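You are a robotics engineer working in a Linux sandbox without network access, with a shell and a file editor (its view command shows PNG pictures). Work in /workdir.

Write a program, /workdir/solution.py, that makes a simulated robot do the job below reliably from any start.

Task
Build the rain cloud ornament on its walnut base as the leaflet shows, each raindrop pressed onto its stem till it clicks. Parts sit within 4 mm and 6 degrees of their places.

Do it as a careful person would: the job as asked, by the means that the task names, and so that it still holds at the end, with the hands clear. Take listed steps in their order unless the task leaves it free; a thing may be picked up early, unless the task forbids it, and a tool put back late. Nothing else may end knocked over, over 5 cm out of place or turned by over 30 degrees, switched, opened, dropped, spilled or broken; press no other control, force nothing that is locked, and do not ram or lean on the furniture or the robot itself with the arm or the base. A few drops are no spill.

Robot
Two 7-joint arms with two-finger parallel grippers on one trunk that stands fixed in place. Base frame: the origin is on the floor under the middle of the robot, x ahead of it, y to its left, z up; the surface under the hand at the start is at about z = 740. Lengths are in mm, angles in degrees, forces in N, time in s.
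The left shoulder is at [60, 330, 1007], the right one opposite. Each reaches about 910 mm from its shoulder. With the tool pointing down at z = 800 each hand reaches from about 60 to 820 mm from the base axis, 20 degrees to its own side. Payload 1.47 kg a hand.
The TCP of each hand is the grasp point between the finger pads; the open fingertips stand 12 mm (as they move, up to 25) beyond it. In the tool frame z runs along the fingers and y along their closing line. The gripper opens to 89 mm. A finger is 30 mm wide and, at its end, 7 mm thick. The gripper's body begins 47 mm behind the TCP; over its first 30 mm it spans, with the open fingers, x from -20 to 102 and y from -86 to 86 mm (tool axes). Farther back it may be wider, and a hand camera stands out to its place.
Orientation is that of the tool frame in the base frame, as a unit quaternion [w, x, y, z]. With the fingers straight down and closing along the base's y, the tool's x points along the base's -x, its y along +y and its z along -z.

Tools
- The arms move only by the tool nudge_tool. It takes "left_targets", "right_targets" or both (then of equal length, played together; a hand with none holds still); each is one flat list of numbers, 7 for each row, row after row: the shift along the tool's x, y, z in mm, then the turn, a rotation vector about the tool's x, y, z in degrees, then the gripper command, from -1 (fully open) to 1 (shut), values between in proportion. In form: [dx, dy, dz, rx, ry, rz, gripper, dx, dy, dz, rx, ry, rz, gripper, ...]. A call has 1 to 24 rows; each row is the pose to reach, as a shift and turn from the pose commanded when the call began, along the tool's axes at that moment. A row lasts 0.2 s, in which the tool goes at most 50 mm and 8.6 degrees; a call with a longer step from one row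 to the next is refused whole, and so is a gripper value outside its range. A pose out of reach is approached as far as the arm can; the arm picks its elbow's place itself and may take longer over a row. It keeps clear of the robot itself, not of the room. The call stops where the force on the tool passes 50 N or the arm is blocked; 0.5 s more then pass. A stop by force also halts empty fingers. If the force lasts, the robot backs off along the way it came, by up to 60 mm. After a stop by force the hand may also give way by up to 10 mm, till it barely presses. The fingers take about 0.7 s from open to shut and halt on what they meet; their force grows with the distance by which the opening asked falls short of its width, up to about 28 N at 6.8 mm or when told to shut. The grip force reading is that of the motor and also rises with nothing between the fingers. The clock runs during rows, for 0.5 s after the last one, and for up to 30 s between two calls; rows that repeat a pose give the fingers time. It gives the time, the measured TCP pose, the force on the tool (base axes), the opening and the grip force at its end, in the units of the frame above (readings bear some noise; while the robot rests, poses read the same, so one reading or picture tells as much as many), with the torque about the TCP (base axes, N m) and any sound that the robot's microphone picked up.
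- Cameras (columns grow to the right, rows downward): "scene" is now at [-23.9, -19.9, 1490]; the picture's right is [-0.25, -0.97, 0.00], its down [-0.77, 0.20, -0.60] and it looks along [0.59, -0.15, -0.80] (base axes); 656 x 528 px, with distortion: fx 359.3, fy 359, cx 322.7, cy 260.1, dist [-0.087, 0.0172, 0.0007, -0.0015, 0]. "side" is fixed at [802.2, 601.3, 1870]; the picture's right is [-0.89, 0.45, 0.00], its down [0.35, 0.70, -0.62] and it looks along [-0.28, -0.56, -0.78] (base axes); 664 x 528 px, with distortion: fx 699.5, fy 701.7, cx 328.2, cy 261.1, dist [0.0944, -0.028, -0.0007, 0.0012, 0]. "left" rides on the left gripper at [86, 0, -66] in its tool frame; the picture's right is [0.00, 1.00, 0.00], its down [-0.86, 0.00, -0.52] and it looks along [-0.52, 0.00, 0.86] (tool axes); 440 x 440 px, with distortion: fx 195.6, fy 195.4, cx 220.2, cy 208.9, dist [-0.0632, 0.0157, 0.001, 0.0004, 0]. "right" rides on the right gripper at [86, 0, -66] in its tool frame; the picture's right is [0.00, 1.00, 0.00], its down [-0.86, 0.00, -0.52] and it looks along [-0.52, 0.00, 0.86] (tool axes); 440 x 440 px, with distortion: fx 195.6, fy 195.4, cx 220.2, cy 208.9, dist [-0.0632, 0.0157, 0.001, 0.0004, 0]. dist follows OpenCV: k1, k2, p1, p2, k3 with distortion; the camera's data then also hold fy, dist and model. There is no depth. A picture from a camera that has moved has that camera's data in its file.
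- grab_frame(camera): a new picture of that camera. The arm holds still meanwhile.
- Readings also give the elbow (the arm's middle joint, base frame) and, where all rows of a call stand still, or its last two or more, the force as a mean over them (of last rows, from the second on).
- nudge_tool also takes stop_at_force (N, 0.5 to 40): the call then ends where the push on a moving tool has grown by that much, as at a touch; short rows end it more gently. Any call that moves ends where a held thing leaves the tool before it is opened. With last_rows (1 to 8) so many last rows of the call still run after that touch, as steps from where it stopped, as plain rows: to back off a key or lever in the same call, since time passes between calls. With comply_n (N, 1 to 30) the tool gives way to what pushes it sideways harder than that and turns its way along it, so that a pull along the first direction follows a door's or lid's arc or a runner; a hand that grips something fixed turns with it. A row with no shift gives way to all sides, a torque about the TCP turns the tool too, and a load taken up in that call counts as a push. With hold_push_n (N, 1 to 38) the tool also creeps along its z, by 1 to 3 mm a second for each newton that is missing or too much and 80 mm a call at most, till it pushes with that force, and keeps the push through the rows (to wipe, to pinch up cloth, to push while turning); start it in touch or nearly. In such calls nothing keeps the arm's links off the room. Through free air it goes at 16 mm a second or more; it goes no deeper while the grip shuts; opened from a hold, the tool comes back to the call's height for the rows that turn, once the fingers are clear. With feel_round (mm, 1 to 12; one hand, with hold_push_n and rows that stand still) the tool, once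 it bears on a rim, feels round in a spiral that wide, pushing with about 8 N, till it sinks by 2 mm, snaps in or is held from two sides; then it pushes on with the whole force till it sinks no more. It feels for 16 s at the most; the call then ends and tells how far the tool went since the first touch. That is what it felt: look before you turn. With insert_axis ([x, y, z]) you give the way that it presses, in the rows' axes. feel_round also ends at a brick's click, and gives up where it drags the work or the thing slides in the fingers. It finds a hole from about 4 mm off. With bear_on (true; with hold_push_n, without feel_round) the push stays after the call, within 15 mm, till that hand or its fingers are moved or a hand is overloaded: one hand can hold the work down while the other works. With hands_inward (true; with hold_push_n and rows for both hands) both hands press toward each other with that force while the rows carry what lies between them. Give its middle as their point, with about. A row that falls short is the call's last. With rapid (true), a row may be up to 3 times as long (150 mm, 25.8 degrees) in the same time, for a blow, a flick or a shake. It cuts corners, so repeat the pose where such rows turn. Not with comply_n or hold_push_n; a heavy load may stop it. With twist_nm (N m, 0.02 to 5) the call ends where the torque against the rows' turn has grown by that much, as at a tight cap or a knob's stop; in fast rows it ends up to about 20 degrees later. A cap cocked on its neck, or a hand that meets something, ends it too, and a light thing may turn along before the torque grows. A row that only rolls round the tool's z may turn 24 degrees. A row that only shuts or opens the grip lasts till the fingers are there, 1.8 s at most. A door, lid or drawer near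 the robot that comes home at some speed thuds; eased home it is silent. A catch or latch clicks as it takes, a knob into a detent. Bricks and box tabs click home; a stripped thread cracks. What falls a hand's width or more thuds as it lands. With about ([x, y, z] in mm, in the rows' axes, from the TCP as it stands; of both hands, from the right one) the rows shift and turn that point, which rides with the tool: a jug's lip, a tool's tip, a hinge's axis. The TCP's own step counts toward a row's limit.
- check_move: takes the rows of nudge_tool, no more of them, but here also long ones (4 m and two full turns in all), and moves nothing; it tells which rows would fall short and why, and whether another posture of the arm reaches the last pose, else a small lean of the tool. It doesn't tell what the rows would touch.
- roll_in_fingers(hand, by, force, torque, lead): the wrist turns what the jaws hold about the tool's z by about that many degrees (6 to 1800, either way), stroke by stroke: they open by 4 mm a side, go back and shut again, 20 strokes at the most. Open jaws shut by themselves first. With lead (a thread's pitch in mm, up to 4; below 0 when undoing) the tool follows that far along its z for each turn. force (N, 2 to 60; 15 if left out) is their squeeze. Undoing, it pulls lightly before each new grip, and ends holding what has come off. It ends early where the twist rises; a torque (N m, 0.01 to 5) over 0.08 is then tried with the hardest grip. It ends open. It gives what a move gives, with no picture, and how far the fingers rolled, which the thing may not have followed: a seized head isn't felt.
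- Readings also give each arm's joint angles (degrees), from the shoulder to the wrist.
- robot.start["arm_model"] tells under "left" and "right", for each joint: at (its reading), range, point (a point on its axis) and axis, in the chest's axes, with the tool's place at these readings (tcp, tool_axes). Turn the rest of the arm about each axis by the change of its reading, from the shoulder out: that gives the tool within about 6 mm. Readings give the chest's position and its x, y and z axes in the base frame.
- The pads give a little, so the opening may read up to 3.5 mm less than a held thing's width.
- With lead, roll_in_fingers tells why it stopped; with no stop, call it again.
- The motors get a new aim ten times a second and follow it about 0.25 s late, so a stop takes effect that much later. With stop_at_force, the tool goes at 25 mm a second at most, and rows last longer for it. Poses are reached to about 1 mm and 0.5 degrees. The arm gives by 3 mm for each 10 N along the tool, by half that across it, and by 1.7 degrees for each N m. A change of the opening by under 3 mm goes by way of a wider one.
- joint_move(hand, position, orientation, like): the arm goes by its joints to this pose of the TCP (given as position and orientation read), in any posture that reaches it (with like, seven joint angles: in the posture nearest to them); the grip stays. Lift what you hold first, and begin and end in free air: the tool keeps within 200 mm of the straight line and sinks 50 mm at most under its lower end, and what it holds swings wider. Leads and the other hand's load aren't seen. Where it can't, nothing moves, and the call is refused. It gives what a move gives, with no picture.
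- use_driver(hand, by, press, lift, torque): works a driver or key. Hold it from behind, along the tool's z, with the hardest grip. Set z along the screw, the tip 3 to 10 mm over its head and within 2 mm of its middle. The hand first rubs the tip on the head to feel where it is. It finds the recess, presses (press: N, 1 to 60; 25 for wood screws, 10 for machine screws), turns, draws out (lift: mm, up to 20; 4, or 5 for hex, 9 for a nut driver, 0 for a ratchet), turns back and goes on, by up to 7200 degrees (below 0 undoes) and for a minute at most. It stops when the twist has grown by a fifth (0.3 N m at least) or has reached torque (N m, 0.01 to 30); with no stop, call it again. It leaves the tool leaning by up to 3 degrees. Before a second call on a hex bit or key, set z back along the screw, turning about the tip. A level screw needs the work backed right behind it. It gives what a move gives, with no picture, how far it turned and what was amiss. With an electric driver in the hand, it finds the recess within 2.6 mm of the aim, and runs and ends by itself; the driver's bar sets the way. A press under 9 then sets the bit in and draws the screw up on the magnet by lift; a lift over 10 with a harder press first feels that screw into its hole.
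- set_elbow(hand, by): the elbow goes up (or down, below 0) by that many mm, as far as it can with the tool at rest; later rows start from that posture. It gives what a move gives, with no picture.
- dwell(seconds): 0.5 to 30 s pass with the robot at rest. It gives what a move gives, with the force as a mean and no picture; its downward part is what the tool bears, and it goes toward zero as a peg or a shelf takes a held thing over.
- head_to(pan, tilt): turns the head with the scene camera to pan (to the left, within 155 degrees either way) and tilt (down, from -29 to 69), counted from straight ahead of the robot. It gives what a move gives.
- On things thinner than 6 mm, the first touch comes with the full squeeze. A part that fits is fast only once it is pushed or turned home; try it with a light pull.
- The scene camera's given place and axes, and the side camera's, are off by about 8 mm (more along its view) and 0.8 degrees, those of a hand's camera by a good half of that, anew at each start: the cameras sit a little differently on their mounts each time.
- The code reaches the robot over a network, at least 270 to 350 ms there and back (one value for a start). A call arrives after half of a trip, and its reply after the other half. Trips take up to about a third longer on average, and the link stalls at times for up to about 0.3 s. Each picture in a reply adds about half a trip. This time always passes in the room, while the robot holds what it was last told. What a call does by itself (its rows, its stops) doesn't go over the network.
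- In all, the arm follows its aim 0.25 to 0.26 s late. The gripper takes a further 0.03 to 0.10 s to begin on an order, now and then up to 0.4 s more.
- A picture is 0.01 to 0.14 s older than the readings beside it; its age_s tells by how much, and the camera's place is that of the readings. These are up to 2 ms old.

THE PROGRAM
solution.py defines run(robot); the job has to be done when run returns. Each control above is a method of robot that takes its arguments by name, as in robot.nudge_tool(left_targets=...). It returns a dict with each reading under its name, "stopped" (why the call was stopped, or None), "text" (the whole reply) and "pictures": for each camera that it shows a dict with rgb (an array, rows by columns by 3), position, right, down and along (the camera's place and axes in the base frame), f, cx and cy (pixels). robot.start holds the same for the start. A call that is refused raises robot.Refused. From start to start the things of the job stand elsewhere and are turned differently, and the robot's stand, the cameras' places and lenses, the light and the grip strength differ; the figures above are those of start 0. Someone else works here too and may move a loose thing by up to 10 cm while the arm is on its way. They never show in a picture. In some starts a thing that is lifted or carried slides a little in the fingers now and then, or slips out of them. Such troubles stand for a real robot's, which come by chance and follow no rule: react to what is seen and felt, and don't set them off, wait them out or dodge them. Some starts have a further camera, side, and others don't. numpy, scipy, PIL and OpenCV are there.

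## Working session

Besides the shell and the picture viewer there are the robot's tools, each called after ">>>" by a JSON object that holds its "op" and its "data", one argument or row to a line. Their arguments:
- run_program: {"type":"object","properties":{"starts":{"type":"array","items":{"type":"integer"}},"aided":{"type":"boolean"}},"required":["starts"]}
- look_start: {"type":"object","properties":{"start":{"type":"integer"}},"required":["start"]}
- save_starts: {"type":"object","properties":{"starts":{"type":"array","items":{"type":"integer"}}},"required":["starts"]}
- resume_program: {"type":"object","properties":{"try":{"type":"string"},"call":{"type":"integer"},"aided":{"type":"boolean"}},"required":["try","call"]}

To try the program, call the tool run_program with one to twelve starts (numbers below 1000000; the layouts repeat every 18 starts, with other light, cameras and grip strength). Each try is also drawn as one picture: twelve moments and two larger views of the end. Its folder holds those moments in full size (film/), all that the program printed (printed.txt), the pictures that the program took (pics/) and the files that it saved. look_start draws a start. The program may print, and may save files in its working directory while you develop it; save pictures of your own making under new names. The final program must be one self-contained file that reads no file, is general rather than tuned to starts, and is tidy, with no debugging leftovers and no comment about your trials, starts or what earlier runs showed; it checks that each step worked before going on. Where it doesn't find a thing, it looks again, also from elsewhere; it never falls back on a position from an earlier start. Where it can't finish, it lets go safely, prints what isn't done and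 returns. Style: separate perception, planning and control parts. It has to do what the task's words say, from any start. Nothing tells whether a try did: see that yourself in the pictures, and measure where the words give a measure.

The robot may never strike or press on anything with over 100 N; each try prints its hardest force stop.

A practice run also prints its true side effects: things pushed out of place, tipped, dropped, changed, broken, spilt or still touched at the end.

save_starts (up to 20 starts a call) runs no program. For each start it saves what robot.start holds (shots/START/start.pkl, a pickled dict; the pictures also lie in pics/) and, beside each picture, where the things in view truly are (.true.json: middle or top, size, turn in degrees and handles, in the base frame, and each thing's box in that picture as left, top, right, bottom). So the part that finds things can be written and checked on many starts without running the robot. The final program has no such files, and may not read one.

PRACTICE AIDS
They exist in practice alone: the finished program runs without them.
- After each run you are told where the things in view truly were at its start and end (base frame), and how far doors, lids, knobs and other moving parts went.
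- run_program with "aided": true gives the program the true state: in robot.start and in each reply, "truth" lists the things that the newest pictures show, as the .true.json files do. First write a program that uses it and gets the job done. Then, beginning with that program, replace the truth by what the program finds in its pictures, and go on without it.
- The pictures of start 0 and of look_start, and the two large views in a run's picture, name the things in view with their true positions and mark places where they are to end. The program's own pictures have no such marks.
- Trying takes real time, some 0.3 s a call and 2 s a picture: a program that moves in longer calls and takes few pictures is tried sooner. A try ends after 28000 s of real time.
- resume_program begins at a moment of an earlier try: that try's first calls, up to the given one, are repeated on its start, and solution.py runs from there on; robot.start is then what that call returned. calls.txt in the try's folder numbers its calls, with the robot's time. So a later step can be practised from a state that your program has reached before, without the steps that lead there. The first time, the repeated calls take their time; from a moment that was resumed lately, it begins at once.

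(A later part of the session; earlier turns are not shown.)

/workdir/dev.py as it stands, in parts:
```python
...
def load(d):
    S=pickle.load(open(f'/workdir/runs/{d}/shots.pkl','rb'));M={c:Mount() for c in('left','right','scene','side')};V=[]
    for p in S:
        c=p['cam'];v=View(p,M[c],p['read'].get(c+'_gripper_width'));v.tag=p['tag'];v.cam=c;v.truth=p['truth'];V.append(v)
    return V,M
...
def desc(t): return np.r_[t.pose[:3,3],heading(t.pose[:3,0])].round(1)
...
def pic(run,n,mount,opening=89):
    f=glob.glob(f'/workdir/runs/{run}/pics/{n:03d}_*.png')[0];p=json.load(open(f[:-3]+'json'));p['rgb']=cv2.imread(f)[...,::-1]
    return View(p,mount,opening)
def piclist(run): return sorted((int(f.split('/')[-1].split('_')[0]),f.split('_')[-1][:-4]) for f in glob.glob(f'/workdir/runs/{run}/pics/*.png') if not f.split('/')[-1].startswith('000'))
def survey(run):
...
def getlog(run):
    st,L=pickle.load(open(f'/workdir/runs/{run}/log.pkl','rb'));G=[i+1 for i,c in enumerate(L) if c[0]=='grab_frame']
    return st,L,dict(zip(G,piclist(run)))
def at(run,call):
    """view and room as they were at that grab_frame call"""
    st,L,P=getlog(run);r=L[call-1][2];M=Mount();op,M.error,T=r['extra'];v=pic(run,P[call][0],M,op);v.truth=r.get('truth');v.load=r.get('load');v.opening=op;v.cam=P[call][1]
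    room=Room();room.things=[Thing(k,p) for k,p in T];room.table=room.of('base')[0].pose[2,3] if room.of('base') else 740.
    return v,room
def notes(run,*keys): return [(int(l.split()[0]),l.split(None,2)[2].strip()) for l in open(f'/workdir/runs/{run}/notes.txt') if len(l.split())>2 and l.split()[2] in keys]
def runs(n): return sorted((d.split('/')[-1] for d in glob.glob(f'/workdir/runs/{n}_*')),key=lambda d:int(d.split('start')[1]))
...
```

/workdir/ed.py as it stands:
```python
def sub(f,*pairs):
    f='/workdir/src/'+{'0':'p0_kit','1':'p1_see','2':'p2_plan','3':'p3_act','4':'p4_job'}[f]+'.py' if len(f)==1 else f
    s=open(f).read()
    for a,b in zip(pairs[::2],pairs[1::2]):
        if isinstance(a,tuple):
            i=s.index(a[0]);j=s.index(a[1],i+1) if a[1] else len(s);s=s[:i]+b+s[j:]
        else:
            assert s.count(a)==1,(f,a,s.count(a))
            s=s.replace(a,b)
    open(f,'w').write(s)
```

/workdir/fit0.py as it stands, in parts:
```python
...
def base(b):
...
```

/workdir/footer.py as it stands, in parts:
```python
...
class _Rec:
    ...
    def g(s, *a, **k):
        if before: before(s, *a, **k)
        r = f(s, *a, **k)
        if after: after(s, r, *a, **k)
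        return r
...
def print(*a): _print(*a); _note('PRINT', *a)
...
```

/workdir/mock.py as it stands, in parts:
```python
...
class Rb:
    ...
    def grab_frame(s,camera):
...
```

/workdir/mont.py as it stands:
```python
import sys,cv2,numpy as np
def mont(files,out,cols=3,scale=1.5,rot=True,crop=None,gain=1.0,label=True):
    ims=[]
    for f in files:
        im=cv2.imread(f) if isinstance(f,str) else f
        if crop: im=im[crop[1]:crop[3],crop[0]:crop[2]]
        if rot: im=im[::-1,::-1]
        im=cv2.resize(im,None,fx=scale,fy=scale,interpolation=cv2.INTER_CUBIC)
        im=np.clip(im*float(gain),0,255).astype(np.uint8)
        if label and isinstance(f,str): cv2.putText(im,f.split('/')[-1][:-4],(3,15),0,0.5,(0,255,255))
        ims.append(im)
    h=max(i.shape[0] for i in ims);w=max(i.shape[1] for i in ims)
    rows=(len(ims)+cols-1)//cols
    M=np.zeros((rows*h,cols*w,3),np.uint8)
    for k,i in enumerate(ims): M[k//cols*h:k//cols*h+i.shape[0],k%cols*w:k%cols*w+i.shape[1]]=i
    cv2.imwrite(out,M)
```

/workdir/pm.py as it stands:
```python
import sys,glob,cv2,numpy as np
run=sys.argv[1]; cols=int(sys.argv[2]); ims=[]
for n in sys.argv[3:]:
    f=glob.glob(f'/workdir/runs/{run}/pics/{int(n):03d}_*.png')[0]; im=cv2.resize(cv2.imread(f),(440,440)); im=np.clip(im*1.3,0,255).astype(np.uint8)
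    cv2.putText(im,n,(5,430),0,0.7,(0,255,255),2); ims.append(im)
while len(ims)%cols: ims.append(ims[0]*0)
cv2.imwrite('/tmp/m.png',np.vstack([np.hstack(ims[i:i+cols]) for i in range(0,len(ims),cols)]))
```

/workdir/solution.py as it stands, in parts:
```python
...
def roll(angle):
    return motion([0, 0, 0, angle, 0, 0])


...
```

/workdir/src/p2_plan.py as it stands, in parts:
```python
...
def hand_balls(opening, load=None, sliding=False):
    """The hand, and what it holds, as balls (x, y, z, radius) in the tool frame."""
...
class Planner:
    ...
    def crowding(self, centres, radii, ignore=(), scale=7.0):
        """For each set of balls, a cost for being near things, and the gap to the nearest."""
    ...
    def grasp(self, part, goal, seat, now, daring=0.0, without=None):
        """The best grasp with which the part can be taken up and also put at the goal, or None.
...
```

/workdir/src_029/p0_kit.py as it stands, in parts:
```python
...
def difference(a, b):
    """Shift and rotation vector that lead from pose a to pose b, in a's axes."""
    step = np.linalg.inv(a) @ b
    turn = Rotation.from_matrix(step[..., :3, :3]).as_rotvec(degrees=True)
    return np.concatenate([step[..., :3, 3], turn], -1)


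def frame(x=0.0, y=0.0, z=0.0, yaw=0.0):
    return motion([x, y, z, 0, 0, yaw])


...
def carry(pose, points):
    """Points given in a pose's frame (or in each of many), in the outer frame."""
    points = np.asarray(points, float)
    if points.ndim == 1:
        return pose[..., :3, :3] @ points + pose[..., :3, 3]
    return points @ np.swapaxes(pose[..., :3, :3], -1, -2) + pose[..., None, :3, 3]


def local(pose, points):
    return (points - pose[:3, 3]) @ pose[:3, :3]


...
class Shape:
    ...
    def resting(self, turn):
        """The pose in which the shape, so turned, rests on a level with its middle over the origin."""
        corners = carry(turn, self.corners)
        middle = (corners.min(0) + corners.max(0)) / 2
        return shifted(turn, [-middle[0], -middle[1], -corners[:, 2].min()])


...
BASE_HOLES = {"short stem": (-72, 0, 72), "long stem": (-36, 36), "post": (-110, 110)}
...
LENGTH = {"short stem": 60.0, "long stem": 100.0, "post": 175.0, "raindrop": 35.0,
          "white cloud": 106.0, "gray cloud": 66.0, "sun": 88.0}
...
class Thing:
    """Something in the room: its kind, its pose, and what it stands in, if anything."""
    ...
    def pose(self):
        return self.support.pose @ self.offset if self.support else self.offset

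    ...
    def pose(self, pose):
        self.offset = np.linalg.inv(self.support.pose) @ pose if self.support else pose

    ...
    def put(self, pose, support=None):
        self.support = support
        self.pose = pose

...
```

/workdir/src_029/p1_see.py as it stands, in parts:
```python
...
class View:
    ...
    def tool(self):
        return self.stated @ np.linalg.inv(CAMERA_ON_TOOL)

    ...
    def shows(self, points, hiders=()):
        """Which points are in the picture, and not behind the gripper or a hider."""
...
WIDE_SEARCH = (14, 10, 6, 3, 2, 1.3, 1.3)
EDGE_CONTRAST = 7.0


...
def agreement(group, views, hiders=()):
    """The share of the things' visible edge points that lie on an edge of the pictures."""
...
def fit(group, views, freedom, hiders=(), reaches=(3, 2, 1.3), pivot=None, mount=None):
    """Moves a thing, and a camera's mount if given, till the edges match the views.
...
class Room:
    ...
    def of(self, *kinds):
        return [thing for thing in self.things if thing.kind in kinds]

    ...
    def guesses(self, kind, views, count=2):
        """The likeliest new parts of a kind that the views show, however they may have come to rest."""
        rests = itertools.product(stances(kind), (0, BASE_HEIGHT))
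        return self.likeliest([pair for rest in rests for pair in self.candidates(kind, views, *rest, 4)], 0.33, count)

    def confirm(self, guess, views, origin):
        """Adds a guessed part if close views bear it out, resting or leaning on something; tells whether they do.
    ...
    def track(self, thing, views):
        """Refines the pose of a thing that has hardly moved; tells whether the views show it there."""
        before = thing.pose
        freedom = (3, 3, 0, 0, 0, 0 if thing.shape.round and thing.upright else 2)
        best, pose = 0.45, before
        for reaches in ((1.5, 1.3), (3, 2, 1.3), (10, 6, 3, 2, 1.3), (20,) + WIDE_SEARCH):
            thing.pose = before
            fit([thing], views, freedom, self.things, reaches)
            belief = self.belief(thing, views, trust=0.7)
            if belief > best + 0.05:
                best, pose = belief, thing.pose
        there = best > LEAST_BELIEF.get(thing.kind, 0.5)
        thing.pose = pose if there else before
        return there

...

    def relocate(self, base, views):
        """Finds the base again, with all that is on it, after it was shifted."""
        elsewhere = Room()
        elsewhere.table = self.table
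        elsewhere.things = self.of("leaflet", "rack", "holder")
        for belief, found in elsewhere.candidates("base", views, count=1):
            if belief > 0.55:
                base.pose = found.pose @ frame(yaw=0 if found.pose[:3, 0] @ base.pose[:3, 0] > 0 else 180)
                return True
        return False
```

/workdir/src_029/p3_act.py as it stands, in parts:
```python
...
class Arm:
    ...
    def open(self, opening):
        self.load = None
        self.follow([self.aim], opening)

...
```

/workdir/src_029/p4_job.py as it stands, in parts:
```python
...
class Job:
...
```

```bash
cd /workdir; grep -n "no free way" runs/030_start106/notes.txt; awk '$1>=255 && $1<=400' runs/030_start106/notes.txt | grep -v "feel 3" | cut -c1-200 | head -70
```

```text
123:243 t566 PRINT post at -110 mm: there is no free way for the hand
125:246 t575 PRINT post at -110 mm: there is no free way for the hand
258 t616 held post true-est(tool) [-1.5  0.9 -0.9] tilt 0 w 9.9 25.7
258 t616 track base True 0.96 [ 1.2 -0.3  0.1] true-est [-0.2  0.5  1.1]
261 t624 PECK [ 615. -417.  851.] yaw-105 tilt-30 rim18.0 touch-0.2 left-0.2
264 t628 track base True 0.99 [0.3 0.1 0. ] true-est [-0.1  0.2  1.1]
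264 t628 SEATED ('post', -110) [ 615. -417.  968.] yaw-105 tilt-30 [ 29  35 -66  93  59  88  58]
264 t628 TAKE r post [642. 106. 847.] yaw-90 tilt-30 cost0.9
265 t632 UNWIND right 124 [  88   33 -124   97   27  101   57]
272 t656 STOP stopped in row 9 (right hand): the held thing left the tool;
272 t656 HEARD thud
272 t656 PRINT post at +110 mm: the post slipped out of the fingers
275 t661 SEARCH post [ 615.7 -193.   804.3]
281 t674 tally post (0, 2) 3
297 t708 FOUND True [ 588.1 -143.8  767.4] [0.1, 0.96, -0.26] {'name': 'brass post', 'centre': [586.0, -144.0, 766.0], 'size': [10.0, 10.0, 175.0], 'yaw': 142.0, 'tilt': 76, 'foot_top_z': [738.0, 794.
297 t708 TAKE r post [ 589. -134.  773.] yaw-96 tilt52 cost2.5
305 t735 held post true-est(tool) [-0.4 -0.4  1.6] tilt 179 w 9.5 25.6
305 t735 track base True 0.89 [-1.5  0.2  0. ] true-est [0.1 0.7 1.1]
309 t746 RIM 19.0
313 t752 feel 6 [ 0.1  0.2 27.9] [-0.3, -0.4, 1.1] stop
314 t755 RUB [-0.4, -0.2, 5.6]
315 t757 feel 6 [-0.2  0.1 27.7] [-0.6, 0.1, 1.1] stop
315 t757 PECK [ 616. -189.  844.] yaw90 tilt-53 rim19.0 touch19.0 left18.7
315 t757 MISS [ 0.  -1.4]
318 t760 held post true-est(tool) [-1.3 -0.3  0.5] tilt 179 w 9.5 26.0
318 t760 track base True 0.88 [ 0.2 -0.  -0. ] true-est [0.1 0.6 1.1]
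322 t768 feel 6 [-0.   0.1 27.8] [0.7, -0.6, -0.2] stop
323 t771 RUB [0.5, 0.8, 3.5]
324 t773 feel 6 [-0.5  0.4 27.7] [-0.1, 0.5, 0.4] stop
324 t773 PECK [ 616. -190.  844.] yaw90 tilt-53 rim19.0 touch18.8 left18.7
324 t773 MISS [-0.7 -1. ]
327 t776 held post true-est(tool) [-1.2 -0.5  0.1] tilt 179 w 9.5 25.5
327 t776 track base True 0.91 [-0.4 -0.1 -0. ] true-est [0.  1.  1.1]
331 t784 feel 6 [ 0.1 -0.3 27.7] [-0.3, 0.7, -0.4] stop
332 t788 RUB [-0.1, 0.5, 3.2]
333 t789 feel 6 [ 0.   0.5 27.6] [0.0, -0.3, 0.0] stop
333 t789 PECK [ 616. -188.  844.] yaw90 tilt-53 rim19.0 touch18.7 left18.6
333 t789 MISS [1.6 0.4]
336 t795 held post true-est(tool) [-0.5 -0.2 -0.2] tilt 179 w 9.5 25.9
336 t795 track base True 1.00 [ 0.4 -0.5  0.1] true-est [-0.5  0.6  1.1]
340 t803 feel 6 [ 0.1  0.8 27.4] [0.3, -0.5, 0.2] stop
341 t806 RUB [-0.2, -0.4, 5.3]
342 t808 feel 6 [ 0.   0.1 27.6] [-0.3, -0.1, 0.2] stop
342 t808 PECK [ 614. -191.  844.] yaw120 tilt-53 rim19.0 touch18.5 left18.6
342 t808 MISS [-1.4 -0.9]
345 t811 held post true-est(tool) [-1.1 -0.7  0.2] tilt 179 w 9.5 25.8
345 t811 track base True 0.99 [0.2 0.1 0. ] true-est [-0.4  0.4  1.1]
349 t818 feel 6 [ 0.1  0.7 27.5] [-0.8, -0.3, 0.4] stop
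350 t822 RUB [0.3, 2.0, -1.1]
351 t826 feel 6 [-0.5 -0.3  9.6] [0.2, 0.0, 1.1] stop
351 t826 PECK [ 613. -189.  844.] yaw120 tilt-53 rim19.0 touch18.5 left0.6
354 t829 track base True 0.98 [-0.8 -0.4 -0.3] true-est [0.1 0.2 1.1]
354 t829 SEATED ('post', 110) [ 613. -188.  968.] yaw121 tilt-52 [ 27  20   5 102 -57  73 -61]
354 t829 TAKE r white cloud [ 700. -397.  832.] yaw93 tilt-22 cost0.8
356 t834 track white cloud True 0.87 [-0.1  0.1 -0.1] true-est [-0.  -0.1  1.1]
363 t865 held white cloud true-est(tool) [-0.9  0.9 -0.2] tilt 0 w 23.9 25.9
363 t865 track base True 0.79 [ 0.   0.1 -0.1] true-est [0.2 0.2 1.1]
366 t874 PECK [ 617. -308.  995.] yaw-90 tilt-23 rim20.0 touch0.1 left0.1
371 t881 SEATED ('white cloud', 0) [ 564. -362. 1158.] yaw-132 tilt-12 [  8   1 -17  86  10  85 123]
371 t881 TAKE r sun [ 540. -500.  817.] yaw-90 tilt0 cost0.4
379 t904 held sun true-est(tool) [ 0.5 -0.5 -1.1] tilt 0 w 9.9 26.4
379 t904 track white cloud True 1.00 [-0.5  1.2  0.1] true-est [0.5 0.7 1.1]
382 t914 PECK [ 616. -245. 1040.] yaw90 tilt-0 rim24.0 touch-0.1 left-0.1
387 t921 SEATED ('sun', 60.0) [ 561. -204. 1200.] yaw144 tilt-12 [   6    7   14   71  -12   94 -125]
387 t921 TAKE r gray cloud [ 540. -416.  802.] yaw90 tilt38 cost2.0
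387 t921 tight [68, 68, 68, 68, 68, 68, 68, 68, 68, 68, 68, 68, 68, 68, 68, 68, 68, 68, 68, 68, 68, 68, 68, 68, 47, 15, 4]
394 t943 tight [6, 6, 7, 35, 51, 67, 68, 68, 68, 68, 68, 68, 68, 68, 68, 68, 68, 68, 68, 68, 68, 68, 68, 68, 68, 68, 68, 68, 68, 68, 68, 68, 68, 68, 68, 68, 68, 36, 17]
398 t957 held gray cloud true-est(tool) [-1.4  0.7  1. ] tilt 3 w 10.1 26.2
398 t957 track white cloud True 1.00 [-0.1 -0.2  0.2] true-est [0.3 0.9 1.1]
```

```bash
cd /workdir; awk '$1>=226 && $1<=257' runs/030_start106/notes.txt | grep -v "feel 3" | cut -c1-200 | head -30; awk '$1>=155 && $1<=268' runs/030_start101/notes.txt | grep -v "feel\|held" | cut -c1-160 | head -50; python - <<'EOF'
from dev import *
st,L,P=getlog('030_start101')
for i,c in enumerate(L):
    if 190<i<220 or 262<i<267:
        if c[0]=='nudge_tool':
            k=list(c[1])[0]; s=k.split('_')[0]; print(i+1,s,len(c[1][k])//7,list(c[1].items())[1:],np.int32(c[2][s+'_position']),np.int32(c[2][s+'_joint angles']),(c[2]['stopped'] or '')[:40])
EOF
```

```text
228 t535 track raindrop True 1.00 [ 0.1 -0.1  0. ] true-est [ 0.5 -0.1  1.3]
236 t554 held raindrop true-est(tool) [ 1.2 -0.2 -1.5] tilt 0 w 23.8 3.7
236 t554 track base True 0.77 [-0.5 -0.2 -0.1] true-est [0.1 1.7 1.1]
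240 t562 HEARD snap
240 t562 PECK [ 616. -249.  849.] yaw90 tilt-61 rim9.0 touch1.0 left1.0
243 t566 SEATED ('raindrop', 36) [ 615. -248.  918.] yaw90 tilt-61 [ 58  50 -44  81 -24  83 -63]
243 t566 TAKE r post [643. -14. 847.] yaw-75 tilt-30 cost0.9
243 t566 PRINT post at -110 mm: there is no free way for the hand
246 t575 TAKE r post [642. -14. 847.] yaw-90 tilt-30 cost1.0
246 t575 PRINT post at -110 mm: there is no free way for the hand
249 t584 TAKE r post [638.  -7. 847.] yaw150 tilt-30 cost0.9
160 t372 track base True 1.00 [-0.2  0.1  0. ] true-est [ 1.1  0.6 -0.8]
164 t380 HEARD snap
164 t380 PECK [ 607. -148.  827.] yaw-3 tilt8 rim9.0 touch-0.6 left-0.6
167 t382 SEATED ('raindrop', 72) [ 607. -147.  880.] yaw-4 tilt8 [ 28  20  -9 107   0  45  22]
167 t382 TAKE r raindrop [ 541. -424.  769.] yaw3 tilt7 cost1.1
169 t388 track raindrop True 0.97 [-0.  -0.2  0. ] true-est [ 0.6 -0.2 -0.3]
176 t404 track base True 1.00 [-0.  -0.3 -0. ] true-est [ 1.2  0.8 -0.8]
180 t412 HEARD snap
180 t412 PECK [ 499. -141.  867.] yaw-4 tilt7 rim9.0 touch0.6 left0.6
183 t415 SEATED ('raindrop', -36) [ 498. -141.  920.] yaw-3 tilt7 [ 28   0  -3 126  -4  46  30]
183 t415 TAKE r post [686. 110. 849.] yaw-180 tilt-30 cost1.0
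189 t446 TAKE l raindrop [747. 143. 771.] yaw50 tilt30 cost1.2
194 t463 track raindrop True 1.00 [0.4 1.4 0. ] true-est [ 1.2  0.7 -0.3]
199 t475 SETDOWN left [324.   3. 771.] yaw-145 tilt30
200 t479 PRINT raindrop at +36 mm: the raindrop slipped out of the fingers
203 t484 SEARCH raindrop [538.5  14.2 798.8]
204 t487 UNWIND left 39 [ -5 -15  31  97   8  95  41]
267 t670 UNWIND right 125 [-146   47  125   95  -40  111   32]
268 t670 PRINT raindrop at +36 mm: it found no way there; nothing moved
192 left 22 [] [744 141 995] [ 12  46  24  52 -47  80  85] 
193 left 5 [] [745 140 834] [  9  53  22  66 -53  64  98] 
195 left 3 [('stop_at_force', 5.0)] [746 139 778] [  9  59  22  66 -57  60 101] 
196 left 6 [('stop_at_force', 3.0)] [746 139 771] [  9  59  22  65 -57  60 102] 
197 left 3 [] [746 139 771] [  9  59  22  65 -57  60 102] 
199 left 8 [] [745 139 833] [  9  53  23  66 -54  64  98] 
200 left 22 [] [534  14 829] [  6  24  33 119 -68  35  97] stopped in row 14 (left hand): the held 
202 left 1 [] [534  13 829] [  6  24  33 118 -68  35  98] 
203 left 3 [] [533  14 865] [  4  20  36 119 -61  36  91] 
204 left 10 [] [ 393  111 1161] [ -5 -15  31  97   8  95  41] 
206 left 19 [] [ 221  681 1119] [  0 -29 -47 108 -20  92  14] 
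207 right 22 [] [611 -53 992] [14 35 13 64  3 85 69] 
208 right 1 [] [611 -52 972] [14 34 12 68  4 81 69] 
210 right 19 [] [544  62 988] [ 17  34  32  70 -18  79 -37] 
212 right 6 [] [570 -59 875] [  8  31  29  92 -28  66 -57] 
214 right 18 [] [588 -62 874] [ 11  40  26  77 -21  77 -16] 
216 right 19 [] [616 -98 906] [ 8 37 16 74 -1 77 46] 
218 right 22 [] [ 231 -661 1119] [-28 -21 -26 110  -9  89   5] 
219 right 2 [] [ 219 -679 1120] [-28 -20 -28 109  -9  89   3] 
220 right 22 [] [ 567   11 1041] [ 12  16  30  90 -26  62  57] 
265 right 22 [] [ 387 -523 1103] [-135   49  134  119  -39   90   38] 
266 right 6 [] [ 221 -679 1119] [-150   53  127  105  -42  107   35] 
267 right 3 [] [ 227 -692 1159] [-146   47  125   95  -40  111   32] 
```

```bash
cd /workdir; python pm.py 029_start101 5 116 119 122 134 137 139 142 144 146 148 152 166 178 181 183 213 217 235 241 245; python -c "
import cv2;im=cv2.imread('/tmp/m.png');cv2.imwrite('/tmp/m.png',cv2.resize(im,None,fx=.7,fy=.7,interpolation=cv2.INTER_AREA))"
```

```text
(no output)
```

View /tmp/m.png

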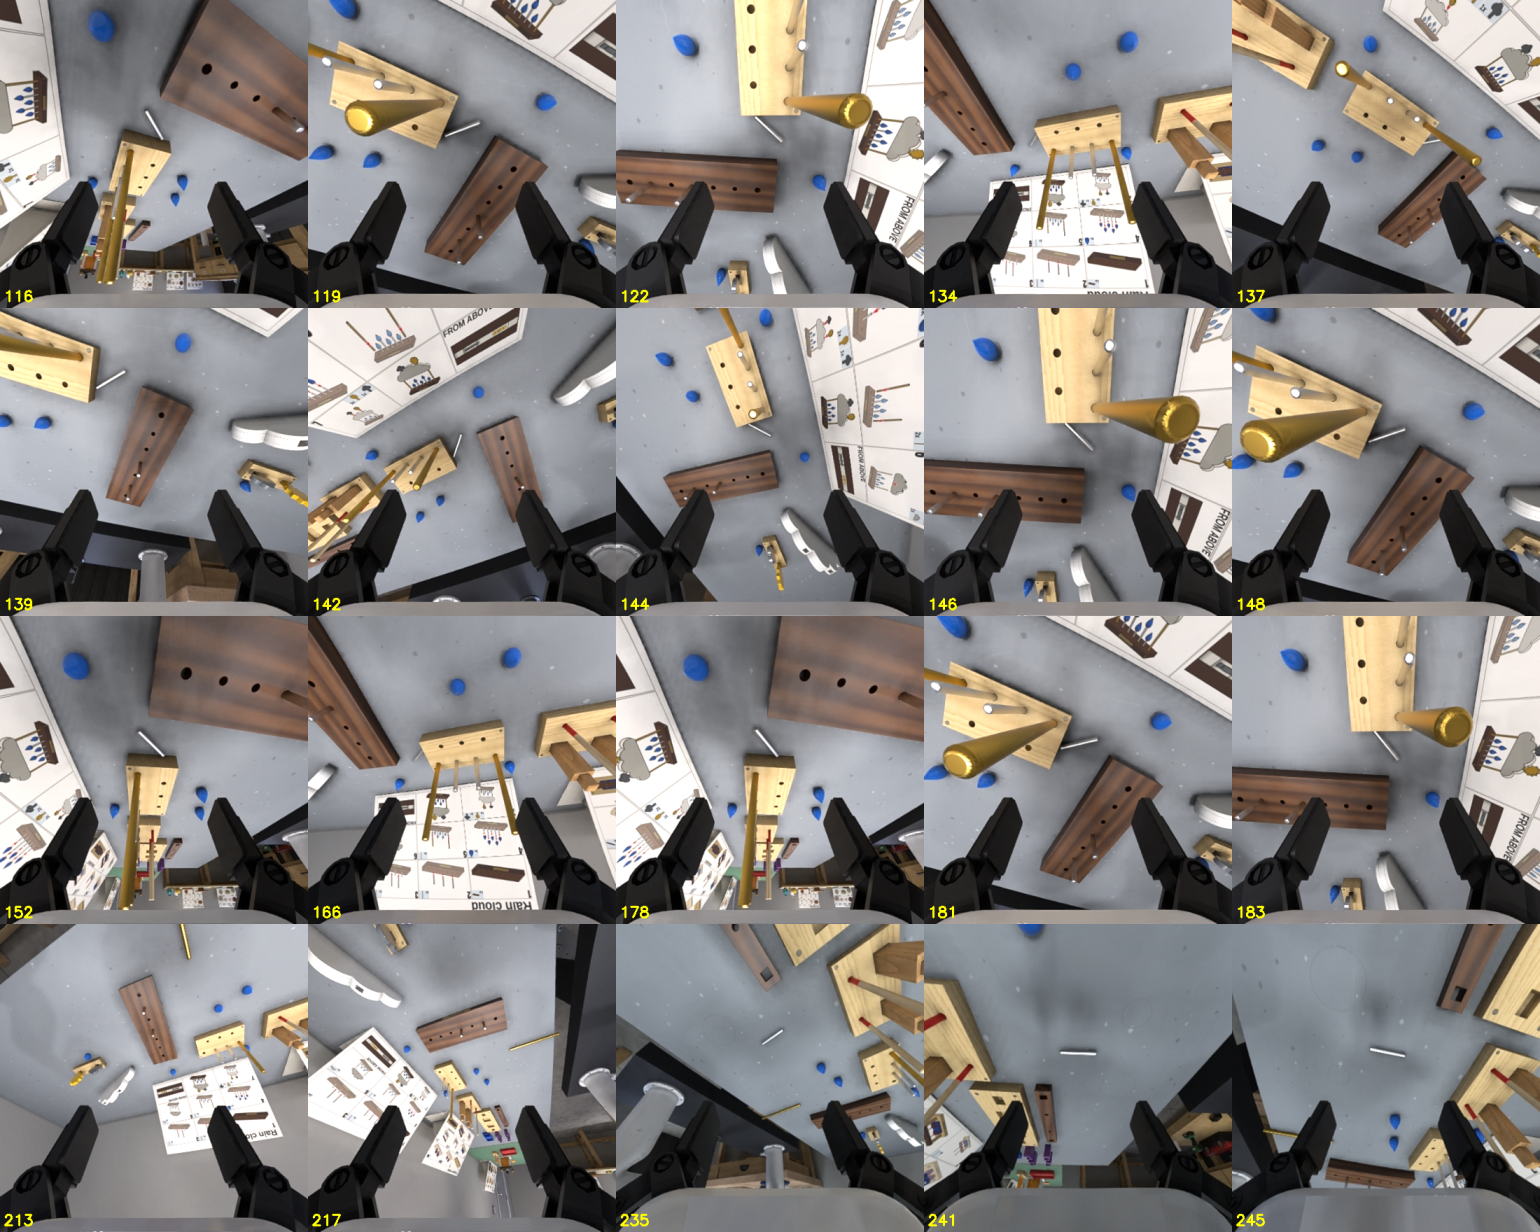

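```bash
cd /workdir; sed -n '96,112p;128,140p;205,222p' runs/029_start101/calls.txt | tr '\n' ';'; cat > probe.py <<'EOF'
import numpy as np
from scipy.spatial.transform import Rotation
def run(robot):
    s=robot.start
    for side in ('left','right'):
        R=Rotation.from_quat(np.roll(s[side+'_orientation'],-1)).as_matrix()
        print(side,s[side+'_position'],'y',R[:,1].round(2),'z',R[:,2].round(2),s[side+'_gripper_width'],s[side+'_contact_force'])
    print(s['stopped'])
    for c in ('right','left','scene'):
        r=robot.grab_frame(camera=c)
    print([(t['name'],t['centre'],t['yaw'],t['tilt']) for t in r.get('truth',[]) if t['tilt']>0])
EOF
cp probe.py solution.py
```

```text
96 257.1 s nudge_tool;97 260.1 s nudge_tool;98 262.7 s nudge_tool;99 264.9 s nudge_tool;100 267.2 s dwell;101 268.8 s nudge_tool;102 270.3 s nudge_tool;103 276.0 s nudge_tool;104 277.7 s nudge_tool;105 278.0 s grab_frame;106 283.8 s nudge_tool;107 285.4 s nudge_tool;108 285.7 s grab_frame;109 288.8 s nudge_tool;110 289.1 s grab_frame;111 291.9 s nudge_tool;112 292.3 s grab_frame;128 364.5 s nudge_tool;129 365.9 s nudge_tool;130 369.4 s nudge_tool;131 370.9 s joint_move;132 373.9 s nudge_tool;133 374.3 s grab_frame;134 380.1 s nudge_tool;135 381.3 s nudge_tool;136 381.6 s grab_frame;137 384.7 s nudge_tool;138 384.9 s grab_frame;139 388.0 s nudge_tool;140 388.3 s grab_frame;205 635.2 s grab_frame;206 670.5 s nudge_tool;207 671.8 s nudge_tool;208 674.7 s nudge_tool;209 677.3 s nudge_tool;210 679.3 s nudge_tool;211 681.7 s nudge_tool;212 684.0 s dwell;213 685.6 s nudge_tool;214 691.1 s nudge_tool;215 693.3 s nudge_tool;216 696.3 s nudge_tool;217 697.5 s nudge_tool;218 698.9 s nudge_tool;219 734.1 s nudge_tool;220 735.2 s nudge_tool;221 738.2 s nudge_tool;222 740.8 s nudge_tool;
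```

>>> {"op": "resume_program", "data": {
  "try": "029_start101",
  "call": 99,
  "aided": true
}}

```text
start 101: the program ran to its end; ended at 266 s after 3 calls; force stops 0; side effects: rc stem5 is still touched; picture: runs/031_start101/film.png
truly, at the start (base frame, mm): walnut base middle [538.0, -144.0, 753.0], turned -4.0 degrees; brass post middle [692.0, 110.0, 832.0], turned -90.0 degrees; brass post middle [692.0, -10.0, 832.0], turned -90.0 degrees; short stem middle [648.0, 90.0, 775.0], turned -90.0 degrees; long stem middle [692.0, 70.0, 795.0], turned -90.0 degrees; short stem middle [648.0, 50.0, 775.0], turned -90.0 degrees; long stem middle [692.0, 30.0, 795.0], turned -90.0 degrees; short stem middle [648.0, 10.0, 775.0], turned -90.0 degrees; white cloud middle [720.0, -415.0, 793.0], turned -66.0 degrees; small gray cloud middle [590.0, -410.0, 779.0], turned -90.0 degrees; sun middle [590.0, -500.0, 790.0], turned -90.0 degrees; raindrop middle [536.0, 144.0, 758.0], turned -12.0 degrees; raindrop middle [757.0, -147.0, 758.0], turned -122.0 degrees; raindrop middle [750.0, 145.0, 758.0], turned -160.0 degrees; raindrop middle [558.0, 63.0, 758.0], turned 125.0 degrees; raindrop middle [544.0, -424.0, 758.0], turned -43.0 degrees
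truly, at the end (base frame, mm): walnut base middle [538.0, -144.0, 753.0], turned -4.0 degrees; brass post middle [692.0, 110.0, 832.0], turned -90.0 degrees; brass post middle [692.0, -10.0, 832.0], turned -90.0 degrees; short stem middle [538.0, -144.0, 778.0], turned -111.0 degrees; long stem middle [692.0, 70.0, 795.0], turned -90.0 degrees; short stem middle [466.0, -140.0, 778.0], turned -93.0 degrees; long stem middle [692.0, 30.0, 795.0], turned -90.0 degrees; short stem middle [673.0, -51.0, 744.0], turned 44.0 degrees; white cloud middle [720.0, -415.0, 793.0], turned -66.0 degrees; small gray cloud middle [590.0, -410.0, 779.0], turned -90.0 degrees; sun middle [590.0, -500.0, 790.0], turned -90.0 degrees; raindrop middle [536.0, 144.0, 758.0], turned -12.0 degrees; raindrop middle [757.0, -147.0, 758.0], turned -122.0 degrees; raindrop middle [750.0, 145.0, 758.0], turned -160.0 degrees; raindrop middle [558.0, 63.0, 758.0], turned 125.0 degrees; raindrop middle [544.0, -424.0, 758.0], turned -43.0 degrees
left [222.9, 680.3, 1120.9] y [ 0.86 -0.5   0.  ] z [-0. -0. -1.] 89.0 [0.1, -0.8, 0.0]
right [670.1, -57.6, 773.9] y [1.   0.09 0.01] z [-0.07  0.79 -0.6 ] 0.1 [-0.9, -0.3, 7.8]
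None
[('short stem', [673.0, -51.0, 744.0], 44.0, 90)]
```

>>> {"op": "resume_program", "data": {
  "try": "029_start101",
  "call": 211,
  "aided": true
}}

```text
start 101: the program ran to its end; ended at 683 s after 3 calls; force stops 0; side effects: none; picture: runs/032_start101/film.png
truly, at the start (base frame, mm): walnut base middle [538.0, -144.0, 753.0], turned -4.0 degrees; brass post middle [692.0, 110.0, 832.0], turned -90.0 degrees; brass post middle [692.0, -10.0, 832.0], turned -90.0 degrees; short stem middle [648.0, 90.0, 775.0], turned -90.0 degrees; long stem middle [692.0, 70.0, 795.0], turned -90.0 degrees; short stem middle [648.0, 50.0, 775.0], turned -90.0 degrees; long stem middle [692.0, 30.0, 795.0], turned -90.0 degrees; short stem middle [648.0, 10.0, 775.0], turned -90.0 degrees; white cloud middle [720.0, -415.0, 793.0], turned -66.0 degrees; small gray cloud middle [590.0, -410.0, 779.0], turned -90.0 degrees; sun middle [590.0, -500.0, 790.0], turned -90.0 degrees; raindrop middle [536.0, 144.0, 758.0], turned -12.0 degrees; raindrop middle [757.0, -147.0, 758.0], turned -122.0 degrees; raindrop middle [750.0, 145.0, 758.0], turned -160.0 degrees; raindrop middle [558.0, 63.0, 758.0], turned 125.0 degrees; raindrop middle [544.0, -424.0, 758.0], turned -43.0 degrees
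truly, at the end (base frame, mm): walnut base middle [538.0, -144.0, 753.0], turned -4.0 degrees; brass post middle [692.0, 110.0, 832.0], turned -90.0 degrees; brass post middle [320.0, 11.0, 745.0], turned -90.0 degrees; short stem middle [538.0, -144.0, 778.0], turned -111.0 degrees; long stem middle [692.0, 70.0, 795.0], turned -90.0 degrees; short stem middle [466.0, -140.0, 778.0], turned -93.0 degrees; long stem middle [692.0, 30.0, 795.0], turned -90.0 degrees; short stem middle [482.0, 266.0, 744.0], turned -88.0 degrees; white cloud middle [720.0, -415.0, 793.0], turned -66.0 degrees; small gray cloud middle [590.0, -410.0, 779.0], turned -90.0 degrees; sun middle [590.0, -500.0, 790.0], turned -90.0 degrees; raindrop middle [536.0, 144.0, 758.0], turned -12.0 degrees; raindrop middle [757.0, -147.0, 758.0], turned -122.0 degrees; raindrop middle [750.0, 145.0, 758.0], turned -160.0 degrees; raindrop middle [558.0, 63.0, 758.0], turned 125.0 degrees; raindrop middle [544.0, -424.0, 758.0], turned -43.0 degrees
left [491.2, 291.3, 829.8] y [ 0.04 -1.    0.  ] z [ 0. -0. -1.] 0.0 [-0.1, -0.8, 0.1]
right [221.5, -680.7, 1120.1] y [-0.87 -0.5   0.01] z [-0.01 -0.   -1.  ] 88.4 [0.3, 0.2, 0.3]
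None
[('brass post', [320.0, 11.0, 745.0], -90.0, 90), ('short stem', [482.0, 266.0, 744.0], -88.0, 90)]
```

>>> {"op": "resume_program", "data": {
  "try": "029_start106",
  "call": 249,
  "aided": true
}}

```text
start 106: the program ran to its end; ended at 595 s after 3 calls; force stops 0; side effects: rc cloud is still touched; picture: runs/033_start106/film.png
truly, at the start (base frame, mm): walnut base middle [614.0, -302.0, 753.0], turned 90.0 degrees; brass post middle [642.0, 110.0, 832.0], turned -90.0 degrees; brass post middle [642.0, -10.0, 832.0], turned -90.0 degrees; short stem middle [598.0, 90.0, 775.0], turned -90.0 degrees; long stem middle [642.0, 70.0, 795.0], turned -90.0 degrees; short stem middle [598.0, 50.0, 775.0], turned -90.0 degrees; long stem middle [642.0, 30.0, 795.0], turned -90.0 degrees; short stem middle [598.0, 10.0, 775.0], turned -90.0 degrees; white cloud middle [700.0, -401.0, 793.0], turned -87.0 degrees; small gray cloud middle [540.0, -410.0, 779.0], turned -90.0 degrees; sun middle [540.0, -500.0, 790.0], turned -90.0 degrees; raindrop middle [452.0, -38.0, 758.0], turned 117.0 degrees; raindrop middle [585.0, -69.0, 758.0], turned -170.0 degrees; raindrop middle [426.0, -102.0, 758.0], turned -81.0 degrees; raindrop middle [506.0, 175.0, 758.0], turned -95.0 degrees; raindrop middle [469.0, -189.0, 758.0], turned -13.0 degrees
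truly, at the end (base frame, mm): walnut base middle [615.0, -301.0, 753.0], turned 90.0 degrees; brass post middle [615.0, -191.0, 835.0], turned -120.0 degrees; brass post middle [613.0, -409.0, 836.0], turned -105.0 degrees; short stem middle [615.0, -301.0, 778.0], turned -120.0 degrees; long stem middle [615.0, -266.0, 798.0], turned -60.0 degrees; short stem middle [615.0, -373.0, 778.0], turned -136.0 degrees; long stem middle [615.0, -337.0, 798.0], turned -135.0 degrees; short stem middle [616.0, -229.0, 778.0], turned -120.0 degrees; white cloud middle [554.0, -301.0, 1015.0], turned 90.0 degrees; small gray cloud middle [540.0, -410.0, 779.0], turned -90.0 degrees; sun middle [540.0, -500.0, 790.0], turned -90.0 degrees; raindrop middle [615.0, -373.0, 817.0], turned 75.0 degrees; raindrop middle [615.0, -301.0, 817.0], turned -168.0 degrees; raindrop middle [615.0, -337.0, 857.0], turned -110.0 degrees; raindrop middle [615.0, -266.0, 857.0], turned -163.0 degrees; raindrop middle [616.0, -229.0, 817.0], turned -13.0 degrees
left [220.8, 680.4, 1119.5] y [ 0.87 -0.5   0.  ] z [ 0. -0. -1.] 88.8 [0.6, -1.0, 0.6]
right [554.4, -303.9, 1054.5] y [ 1. -0.  0.] z [ 0.    0.38 -0.93] 24.1 [-0.9, 0.4, -2.1]
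None
[('brass post', [613.0, -409.0, 836.0], -105.0, 2)]
```

```bash
cd /workdir; cat > t59.py <<'EOF'
from dev import *
run='029_start106'
room,M,views,ov=survey(run); base=room.of('base')[0]
room.things=[t for t in room.things if t.kind not in ('post','short stem','long stem','raindrop')]
for n,op in ((266,20),(268,89),(276,10),(283,20),(286,60),(293,24)):
    v=pic(run,n,M['right'],op)
    if n in(266,283): print(room.track(base,[v]),desc(base))
    for x in (-110,110):
        p=Thing('post',base.pose@frame(x,0,8)); p0=p.pose
        s=v.shows(carry(p.pose,p.shape.core)).mean()
        if s>.3:
            fit([p],[v],(0,0,0,3,3,0),(),(6,3,2,1.3),pivot=p0)
            print(n,x,round(s,2),local(p0,carry(p.pose,[0,0,175])),round(agreement([p],[v]),2), 'upright',round(agreement([Thing('post',p0)],[v]),2))
    print('   tool',v.tool[:3,3],v.tool[:3,1],v.tool[:3,2])
EOF
python t59.py
```

```text
True [ 615.2 -301.5  739.3   89.7]
266 -110 1.0 [  1.78   3.8  174.95] 0.77 upright 0.28
266 110 1.0 [  0.48  -4.77 174.93] 0.37 upright 0.24
   tool [ 614.12 -416.61  966.38] [-1.  0.  0.] [-0.    0.5  -0.87]
268 -110 1.0 [  4.2    1.98 174.94] 0.87 upright 0.42
268 110 1.0 [ -0.26   1.22 175.  ] 0.19 upright 0.2
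   tool [ 615.67 -411.6  1120.33] [-0.15 -0.99 -0.  ] [ 0.2  -0.03 -0.98]
276 110 1.0 [  4.57  -2.49 174.92] 0.61 upright 0.61
   tool [ 613.33 -196.29  909.44] [-0.86  0.5   0.  ] [ 0.25  0.44 -0.86]
True [ 615.  -301.4  739.3   89.8]
283 110 1.0 [ -0.12  -0.09 175.  ] 0.91 upright 0.92
   tool [ 613.59 -195.08  966.67] [-0.86  0.5   0.  ] [ 0.25  0.44 -0.86]
286 -110 1.0 [  6.44   6.63 174.76] 0.85 upright 0.4
   tool [ 700.91 -396.25  892.76] [-1.   -0.05 -0.  ] [ 0.02 -0.38 -0.92]
293 110 1.0 [  0.75  -0.11 175.  ] 0.86 upright 0.84
   tool [ 554.52 -304.28 1054.62] [ 1. -0.  0.] [ 0.    0.38 -0.92]
```

```bash
cd /workdir; cat > e23.py <<'EOF'
from ed import sub
# ---- perception
sub('1', '''    def relocate(self, base, views):''', '''    def gauge(self, part, views):
        """A twin of a seated post or white cloud, in the pose that the views show; None if they don't show it."""
        twin, others = Thing(part.kind, part.pose), [thing for thing in self.things if thing is not part]
        freedom = (0, 0, 0, 2, 2, 0) if part.shape.round else (6, 6, 3, 2, 2, 2)
        best, pose = 0.5, None
        for reaches in SEARCHES:
            twin.pose = part.pose
            fit([twin], views, freedom, others, reaches, pivot=part.pose)
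            share = agreement([twin], views, others)
            if share > best + 0.05:
                best, pose = share, twin.pose
        return None if pose is None else Thing(part.kind, pose)

    def relocate(self, base, views):''',
'''        for reaches in ((1.5, 1.3), (3, 2, 1.3), (10, 6, 3, 2, 1.3), (20,) + WIDE_SEARCH):
''', '''        for reaches in SEARCHES:
''',
'''EDGE_CONTRAST = 7.0
''', '''SEARCHES = ((1.5, 1.3), (3, 2, 1.3), (10, 6, 3, 2, 1.3), (20,) + WIDE_SEARCH)
EDGE_CONTRAST = 7.0
''')
EOF
python e23.py; cat > t60.py <<'EOF'
from dev import *
import sys
def ornament(room,base,tops=True):
    room.things=room.of('base','rack','holder','leaflet')
    for k,xs in BASE_HOLES.items():
        for x in xs:
            t=Thing(k,base.pose@frame(x,0,8),base); room.things.append(t)
            if k!='post': room.things.append(Thing('raindrop',t.pose@frame(z=LENGTH[k]-9),t))
    c=Thing('white cloud',base.pose@frame(z=163),base); room.things.append(c)
    if tops: room.things+=[Thing('sun',c.pose@frame(60,0,66),c),Thing('gray cloud',c.pose@frame(-60,0,66),c)]
    return c
if __name__=='__main__':
  for run in sys.argv[1:]:
    room,M,views,ov=survey(run); base=room.of('base')[0]
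    P=[n for n,c in piclist(run)][-2:] if run!='029_start106' else [303,307]
    c=ornament(room,base,run!='029_start106')
    V=[pic(run,n,M['right']) for n in P]
    ok=room.track(base,V); t=time.time(); g=room.gauge(c,V)
    tr=''
    if run[:3]!='029':
        T=[r[2] for r in getlog(run)[1] if r[0]=='grab_frame'][-1]['truth']; d={t['name']:np.array(t['centre']) for t in T}
        tr=((d['white cloud']-d['walnut base']-[0,0,203])@base.pose[:3,:3]).round(1)
    print(run,ok,g and (difference(c.pose@frame(z=53),g.pose@frame(z=53)).round(1)), 'top',g and local(c.pose,carry(g.pose,[0,0,100]))[:2].round(1),'true',tr,round(time.time()-t,1))
EOF
(OMP_NUM_THREADS=1 python t60.py 028_start{84,85,86,87,88,89,90,91} > /tmp/a &  OMP_NUM_THREADS=1 python t60.py 028_start{92,93,94,95} 029_start{98,106} 027_start3 014_start31 >/tmp/b; wait); cat /tmp/a /tmp/b
```

```text
028_start84 True [-1.2 -1.1 -0.2 -0.  -0.2  0.1] top [-1.4 -1.1] true [ 0. -1.  0.] 0.3
028_start85 True [ 0.  -0.8  0.4  0.3  0.2  0.1] top [ 0.2 -1.1] true [-0. -1.  0.] 0.3
028_start86 True [-0.4 -0.1  0.5  0.3 -0.2 -0.2] top [-0.5 -0.4] true [ 1. -1.  0.] 0.3
028_start87 True [ 0.5  0.3  0.1  0.1  0.2 -0.1] top [0.6 0.2] true [0. 0. 0.] 0.3
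028_start88 True [ 0.8 -0.6  0.   0.  -0.  -0. ] top [ 0.8 -0.6] true [ 1. -1.  0.] 0.3
028_start89 True [ 0.6 -0.2  0.2  0.3  0.   0. ] top [ 0.6 -0.4] true [0. 0. 0.] 0.3
028_start90 True [-0.9 -0.   0.1 -0.1 -0.1  0.1] top [-0.9  0. ] true [0. 0. 0.] 0.3
028_start91 True [-0.1  0.2  0.4  0.1  0.1 -0.1] top [0.  0.1] true [-1.  1.  0.] 0.3
028_start92 True [-1.  -0.2  0.2  0.3 -0.3 -0.1] top [-1.3 -0.4] true [0. 0. 0.] 0.3
028_start93 True [-0.1  0.1  0.2 -0.1 -0.   0.1] top [-0.1  0.1] true [0. 0. 0.] 0.3
028_start94 True [ 0.3 -1.   1.   0.5 -0.1 -0. ] top [ 0.3 -1.3] true [0. 0. 0.] 0.3
028_start95 True [ 0.6 -0.2  0.1  0.2  0.   0. ] top [ 0.6 -0.3] true [ 0.3 -1.   0. ] 0.3
029_start98 True [-1.1 -3.5  0.2  1.3 -0.1  0.1] top [-1.2 -4.6] true  0.3
029_start106 True [10.1 -7.9  9.1  4.9  4.9 -0.9] top [ 14.1 -12. ] true  0.2
027_start3 True [ 0.9 -3.9  0.3  1.4  0.2 -0.7] top [ 1.  -5.1] true [ 0.3 -4.   0. ] 0.4
014_start31 True [  0.9 -12.3   0.8   5.7   0.2  -0.1] top [  1.1 -17. ] true [  1. -12.   0.] 0.3
```

```bash
cd /workdir; cat > t61.py <<'EOF'
from dev import *
for run in runs('028')+runs('025')+runs('016'):
    out=[]
    for call,txt in notes(run,'SEATED'):
        if 'post' in txt:
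            st,L,P=getlog(run)
            pk=max(c for c,t in notes(run,'PECK','feel') if c<=call)
            c=min(c for c in P if c>pk)
            v,room=at(run,c); base=room.of('base')[0]; p=room.things[-1]; p.put(p.pose,base); room.track(base,[v])
            g=room.gauge(p,[v])
            tr=min((t for t in v.truth if t['name']=='brass post'),key=lambda t:np.linalg.norm(t['centre']-p.middle))
            out.append((g and local(p.pose,carry(g.pose,[0,0,175]))[:2].round(1).tolist(),tr['tilt'],tr['centre'][2]))
    print(run,out)
EOF
python t61.py
cat > t62.py <<'EOF'
from dev import *
run='029_start101'
room,M,views,ov=survey(run); base=room.of('base')[0]
room.things=[t for t in room.things if t.kind!='short stem']+[Thing('short stem',base.pose@frame(x,0,8),base) for x in(-72,0)]
st=pickle.load(open('runs/030_start101/log.pkl','rb'))[0]
class Rb: start=st;Refused=KeyError
J=Job(Rb); J.room.__dict__.update(room.__dict__); room=J.room; J.base=base; J.built={('short stem',-72):room.things[-2],('short stem',0):room.things[-1]}
for P in ((116,119,122),(146,148,152)):
    V=[pic(run,n,M['right']) for n in P]
    g=room.guesses('short stem',V)[0]; room.confirm(g,V,np.array([640,-20,740.])); p=room.things[-1]; print(p.middle,p.pose[:3,2])
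    gr=J.builder.planner.grasp(p,*J.goal(('short stem',72)),J.builder.pose); print(gr and (gr.pick[:3,3],gr.pick[:3,2],gr.width,gr.cost))
    goal=frame(400,0,740)@p.shape.resting(p.pose)
    gr=J.builder.planner.grasp(p,goal,None,J.builder.pose); print(gr and (gr.pick[:3,3],gr.pick[:3,2],gr.width,gr.cost))
    if gr:
        h=hand_balls(gr.opening); print(J.builder.planner.crowding(carry(gr.pick[None],h[:,:3]),h[:,3],[p]))
    room.things.pop()
print(desc(room.of('rack')[0]),room.table)
EOF
python t62.py
```

```text
028_start84 [([-0.6, -0.5], 0, 835.0), ([-0.2, 0.2], 0, 835.0)]
028_start85 [([-0.7, -0.1], 0, 835.0), ([-0.2, 0.9], 0, 835.0)]
028_start86 [([0.1, 0.6], 0, 835.0), ([-0.3, 0.3], 0, 835.0)]
028_start87 [([0.3, 0.5], 0, 835.0), ([-0.1, 0.8], 0, 835.0)]
028_start88 [([-0.1, -0.4], 0, 835.0), ([-0.9, 0.3], 0, 835.0)]
028_start89 [([-1.2, -0.2], 0, 835.0), ([0.3, 0.1], 0, 835.0)]
028_start90 [([0.2, -0.6], 0, 835.0), ([0.5, -0.9], 0, 835.0)]
028_start91 [([0.7, 0.0], 0, 835.0), ([0.6, 0.5], 0, 835.0)]
028_start92 [([0.3, -0.1], 0, 835.0), ([0.3, -0.1], 0, 835.0)]
028_start93 [([-0.7, -0.5], 0, 835.0), ([-1.2, -0.5], 0, 835.0)]
028_start94 [([-5.2, -1.4], 2, 836.0), ([0.1, 0.4], 0, 835.0)]
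028_start95 [([-0.4, -0.4], 0, 835.0), ([0.4, -0.1], 0, 835.0)]
025_start19 [([0.8, 0.7], 0, 835.0), ([-1.2, 0.1], 0, 835.0)]
025_start47 [([0.0, 0.8], 0, 835.0), ([0.3, -1.3], 0, 835.0)]
025_start52 [([-0.5, -0.4], 0, 835.0), ([-0.0, 0.5], 0, 835.0)]
025_start54 [([-0.2, 0.5], 0, 835.0), ([-0.2, -0.2], 0, 835.0)]
025_start61 []
025_start63 []
025_start64 [([0.5, 0.2], 0, 835.0), ([0.2, -0.1], 0, 835.0)]
025_start66 [([0.1, 0.0], 0, 835.0), ([0.6, 0.6], 0, 835.0)]
025_start67 [([0.2, 0.2], 0, 835.0), ([-0.6, 0.5], 0, 835.0)]
025_start68 []
025_start69 [([-0.4, -0.7], 0, 835.0), ([0.0, -0.1], 0, 835.0)]
025_start71 [([-0.4, 0.4], 0, 835.0), ([0.6, -0.1], 0, 835.0)]
016_start54 []
016_start56 [([0.3, 0.7], 0, 835.0), ([0.4, 1.0], 0, 835.0)]
016_start58 [([-0.3, 0.1], 0, 835.0), ([0.3, 0.3], 0, 835.0)]
016_start59 []
016_start60 [([-0.0, 0.1], 0, 835.0), ([0.6, -0.7], 0, 835.0)]
016_start61 []
016_start62 [([-0.1, 0.3], 0, 835.0), ([-0.1, 0.5], 0, 835.0)]
016_start64 [([0.3, 0.4], 0, 835.0), ([2.2, -0.4], 0, 835.0)]
016_start65 [([1.0, -0.7], 0, 835.0), ([-0.4, 0.7], 0, 835.0)]
016_start77 [([0.1, 0.5], 0, 835.0), ([0.6, 0.0], 0, 835.0)]
016_start80 [([-0.7, 0.0], 0, 835.0), ([-1.6, 0.9], 0, 835.0)]
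016_start83 [([-0.2, -0.7], 0, 835.0), ([-0.4, 0.7], 0, 835.0)]
[665.94 -51.75 745.14] [ 0.76 -0.65  0.  ]
(array([677.12, -61.2 , 770.08]), array([-0.2 ,  0.17, -0.97]), 8, np.float64(3.60306694677074))
(array([677.12, -61.2 , 770.08]), array([-0.2 ,  0.17, -0.97]), 8, np.float64(2.7290814058670754))
(array([1.51]), array([5.6]))
[671.11 -50.87 745.14] [ 0.75 -0.66  0.  ]
(array([682.08, -60.57, 770.08]), array([-0.19,  0.17, -0.97]), 8, np.float64(3.627510704705805))
(array([682.08, -60.57, 770.08]), array([-0.19,  0.17, -0.97]), 8, np.float64(2.7561540328485505))
(array([1.38]), array([5.06]))
[669.6  50.1 741.1 -90. ] 741.1383950090351
```

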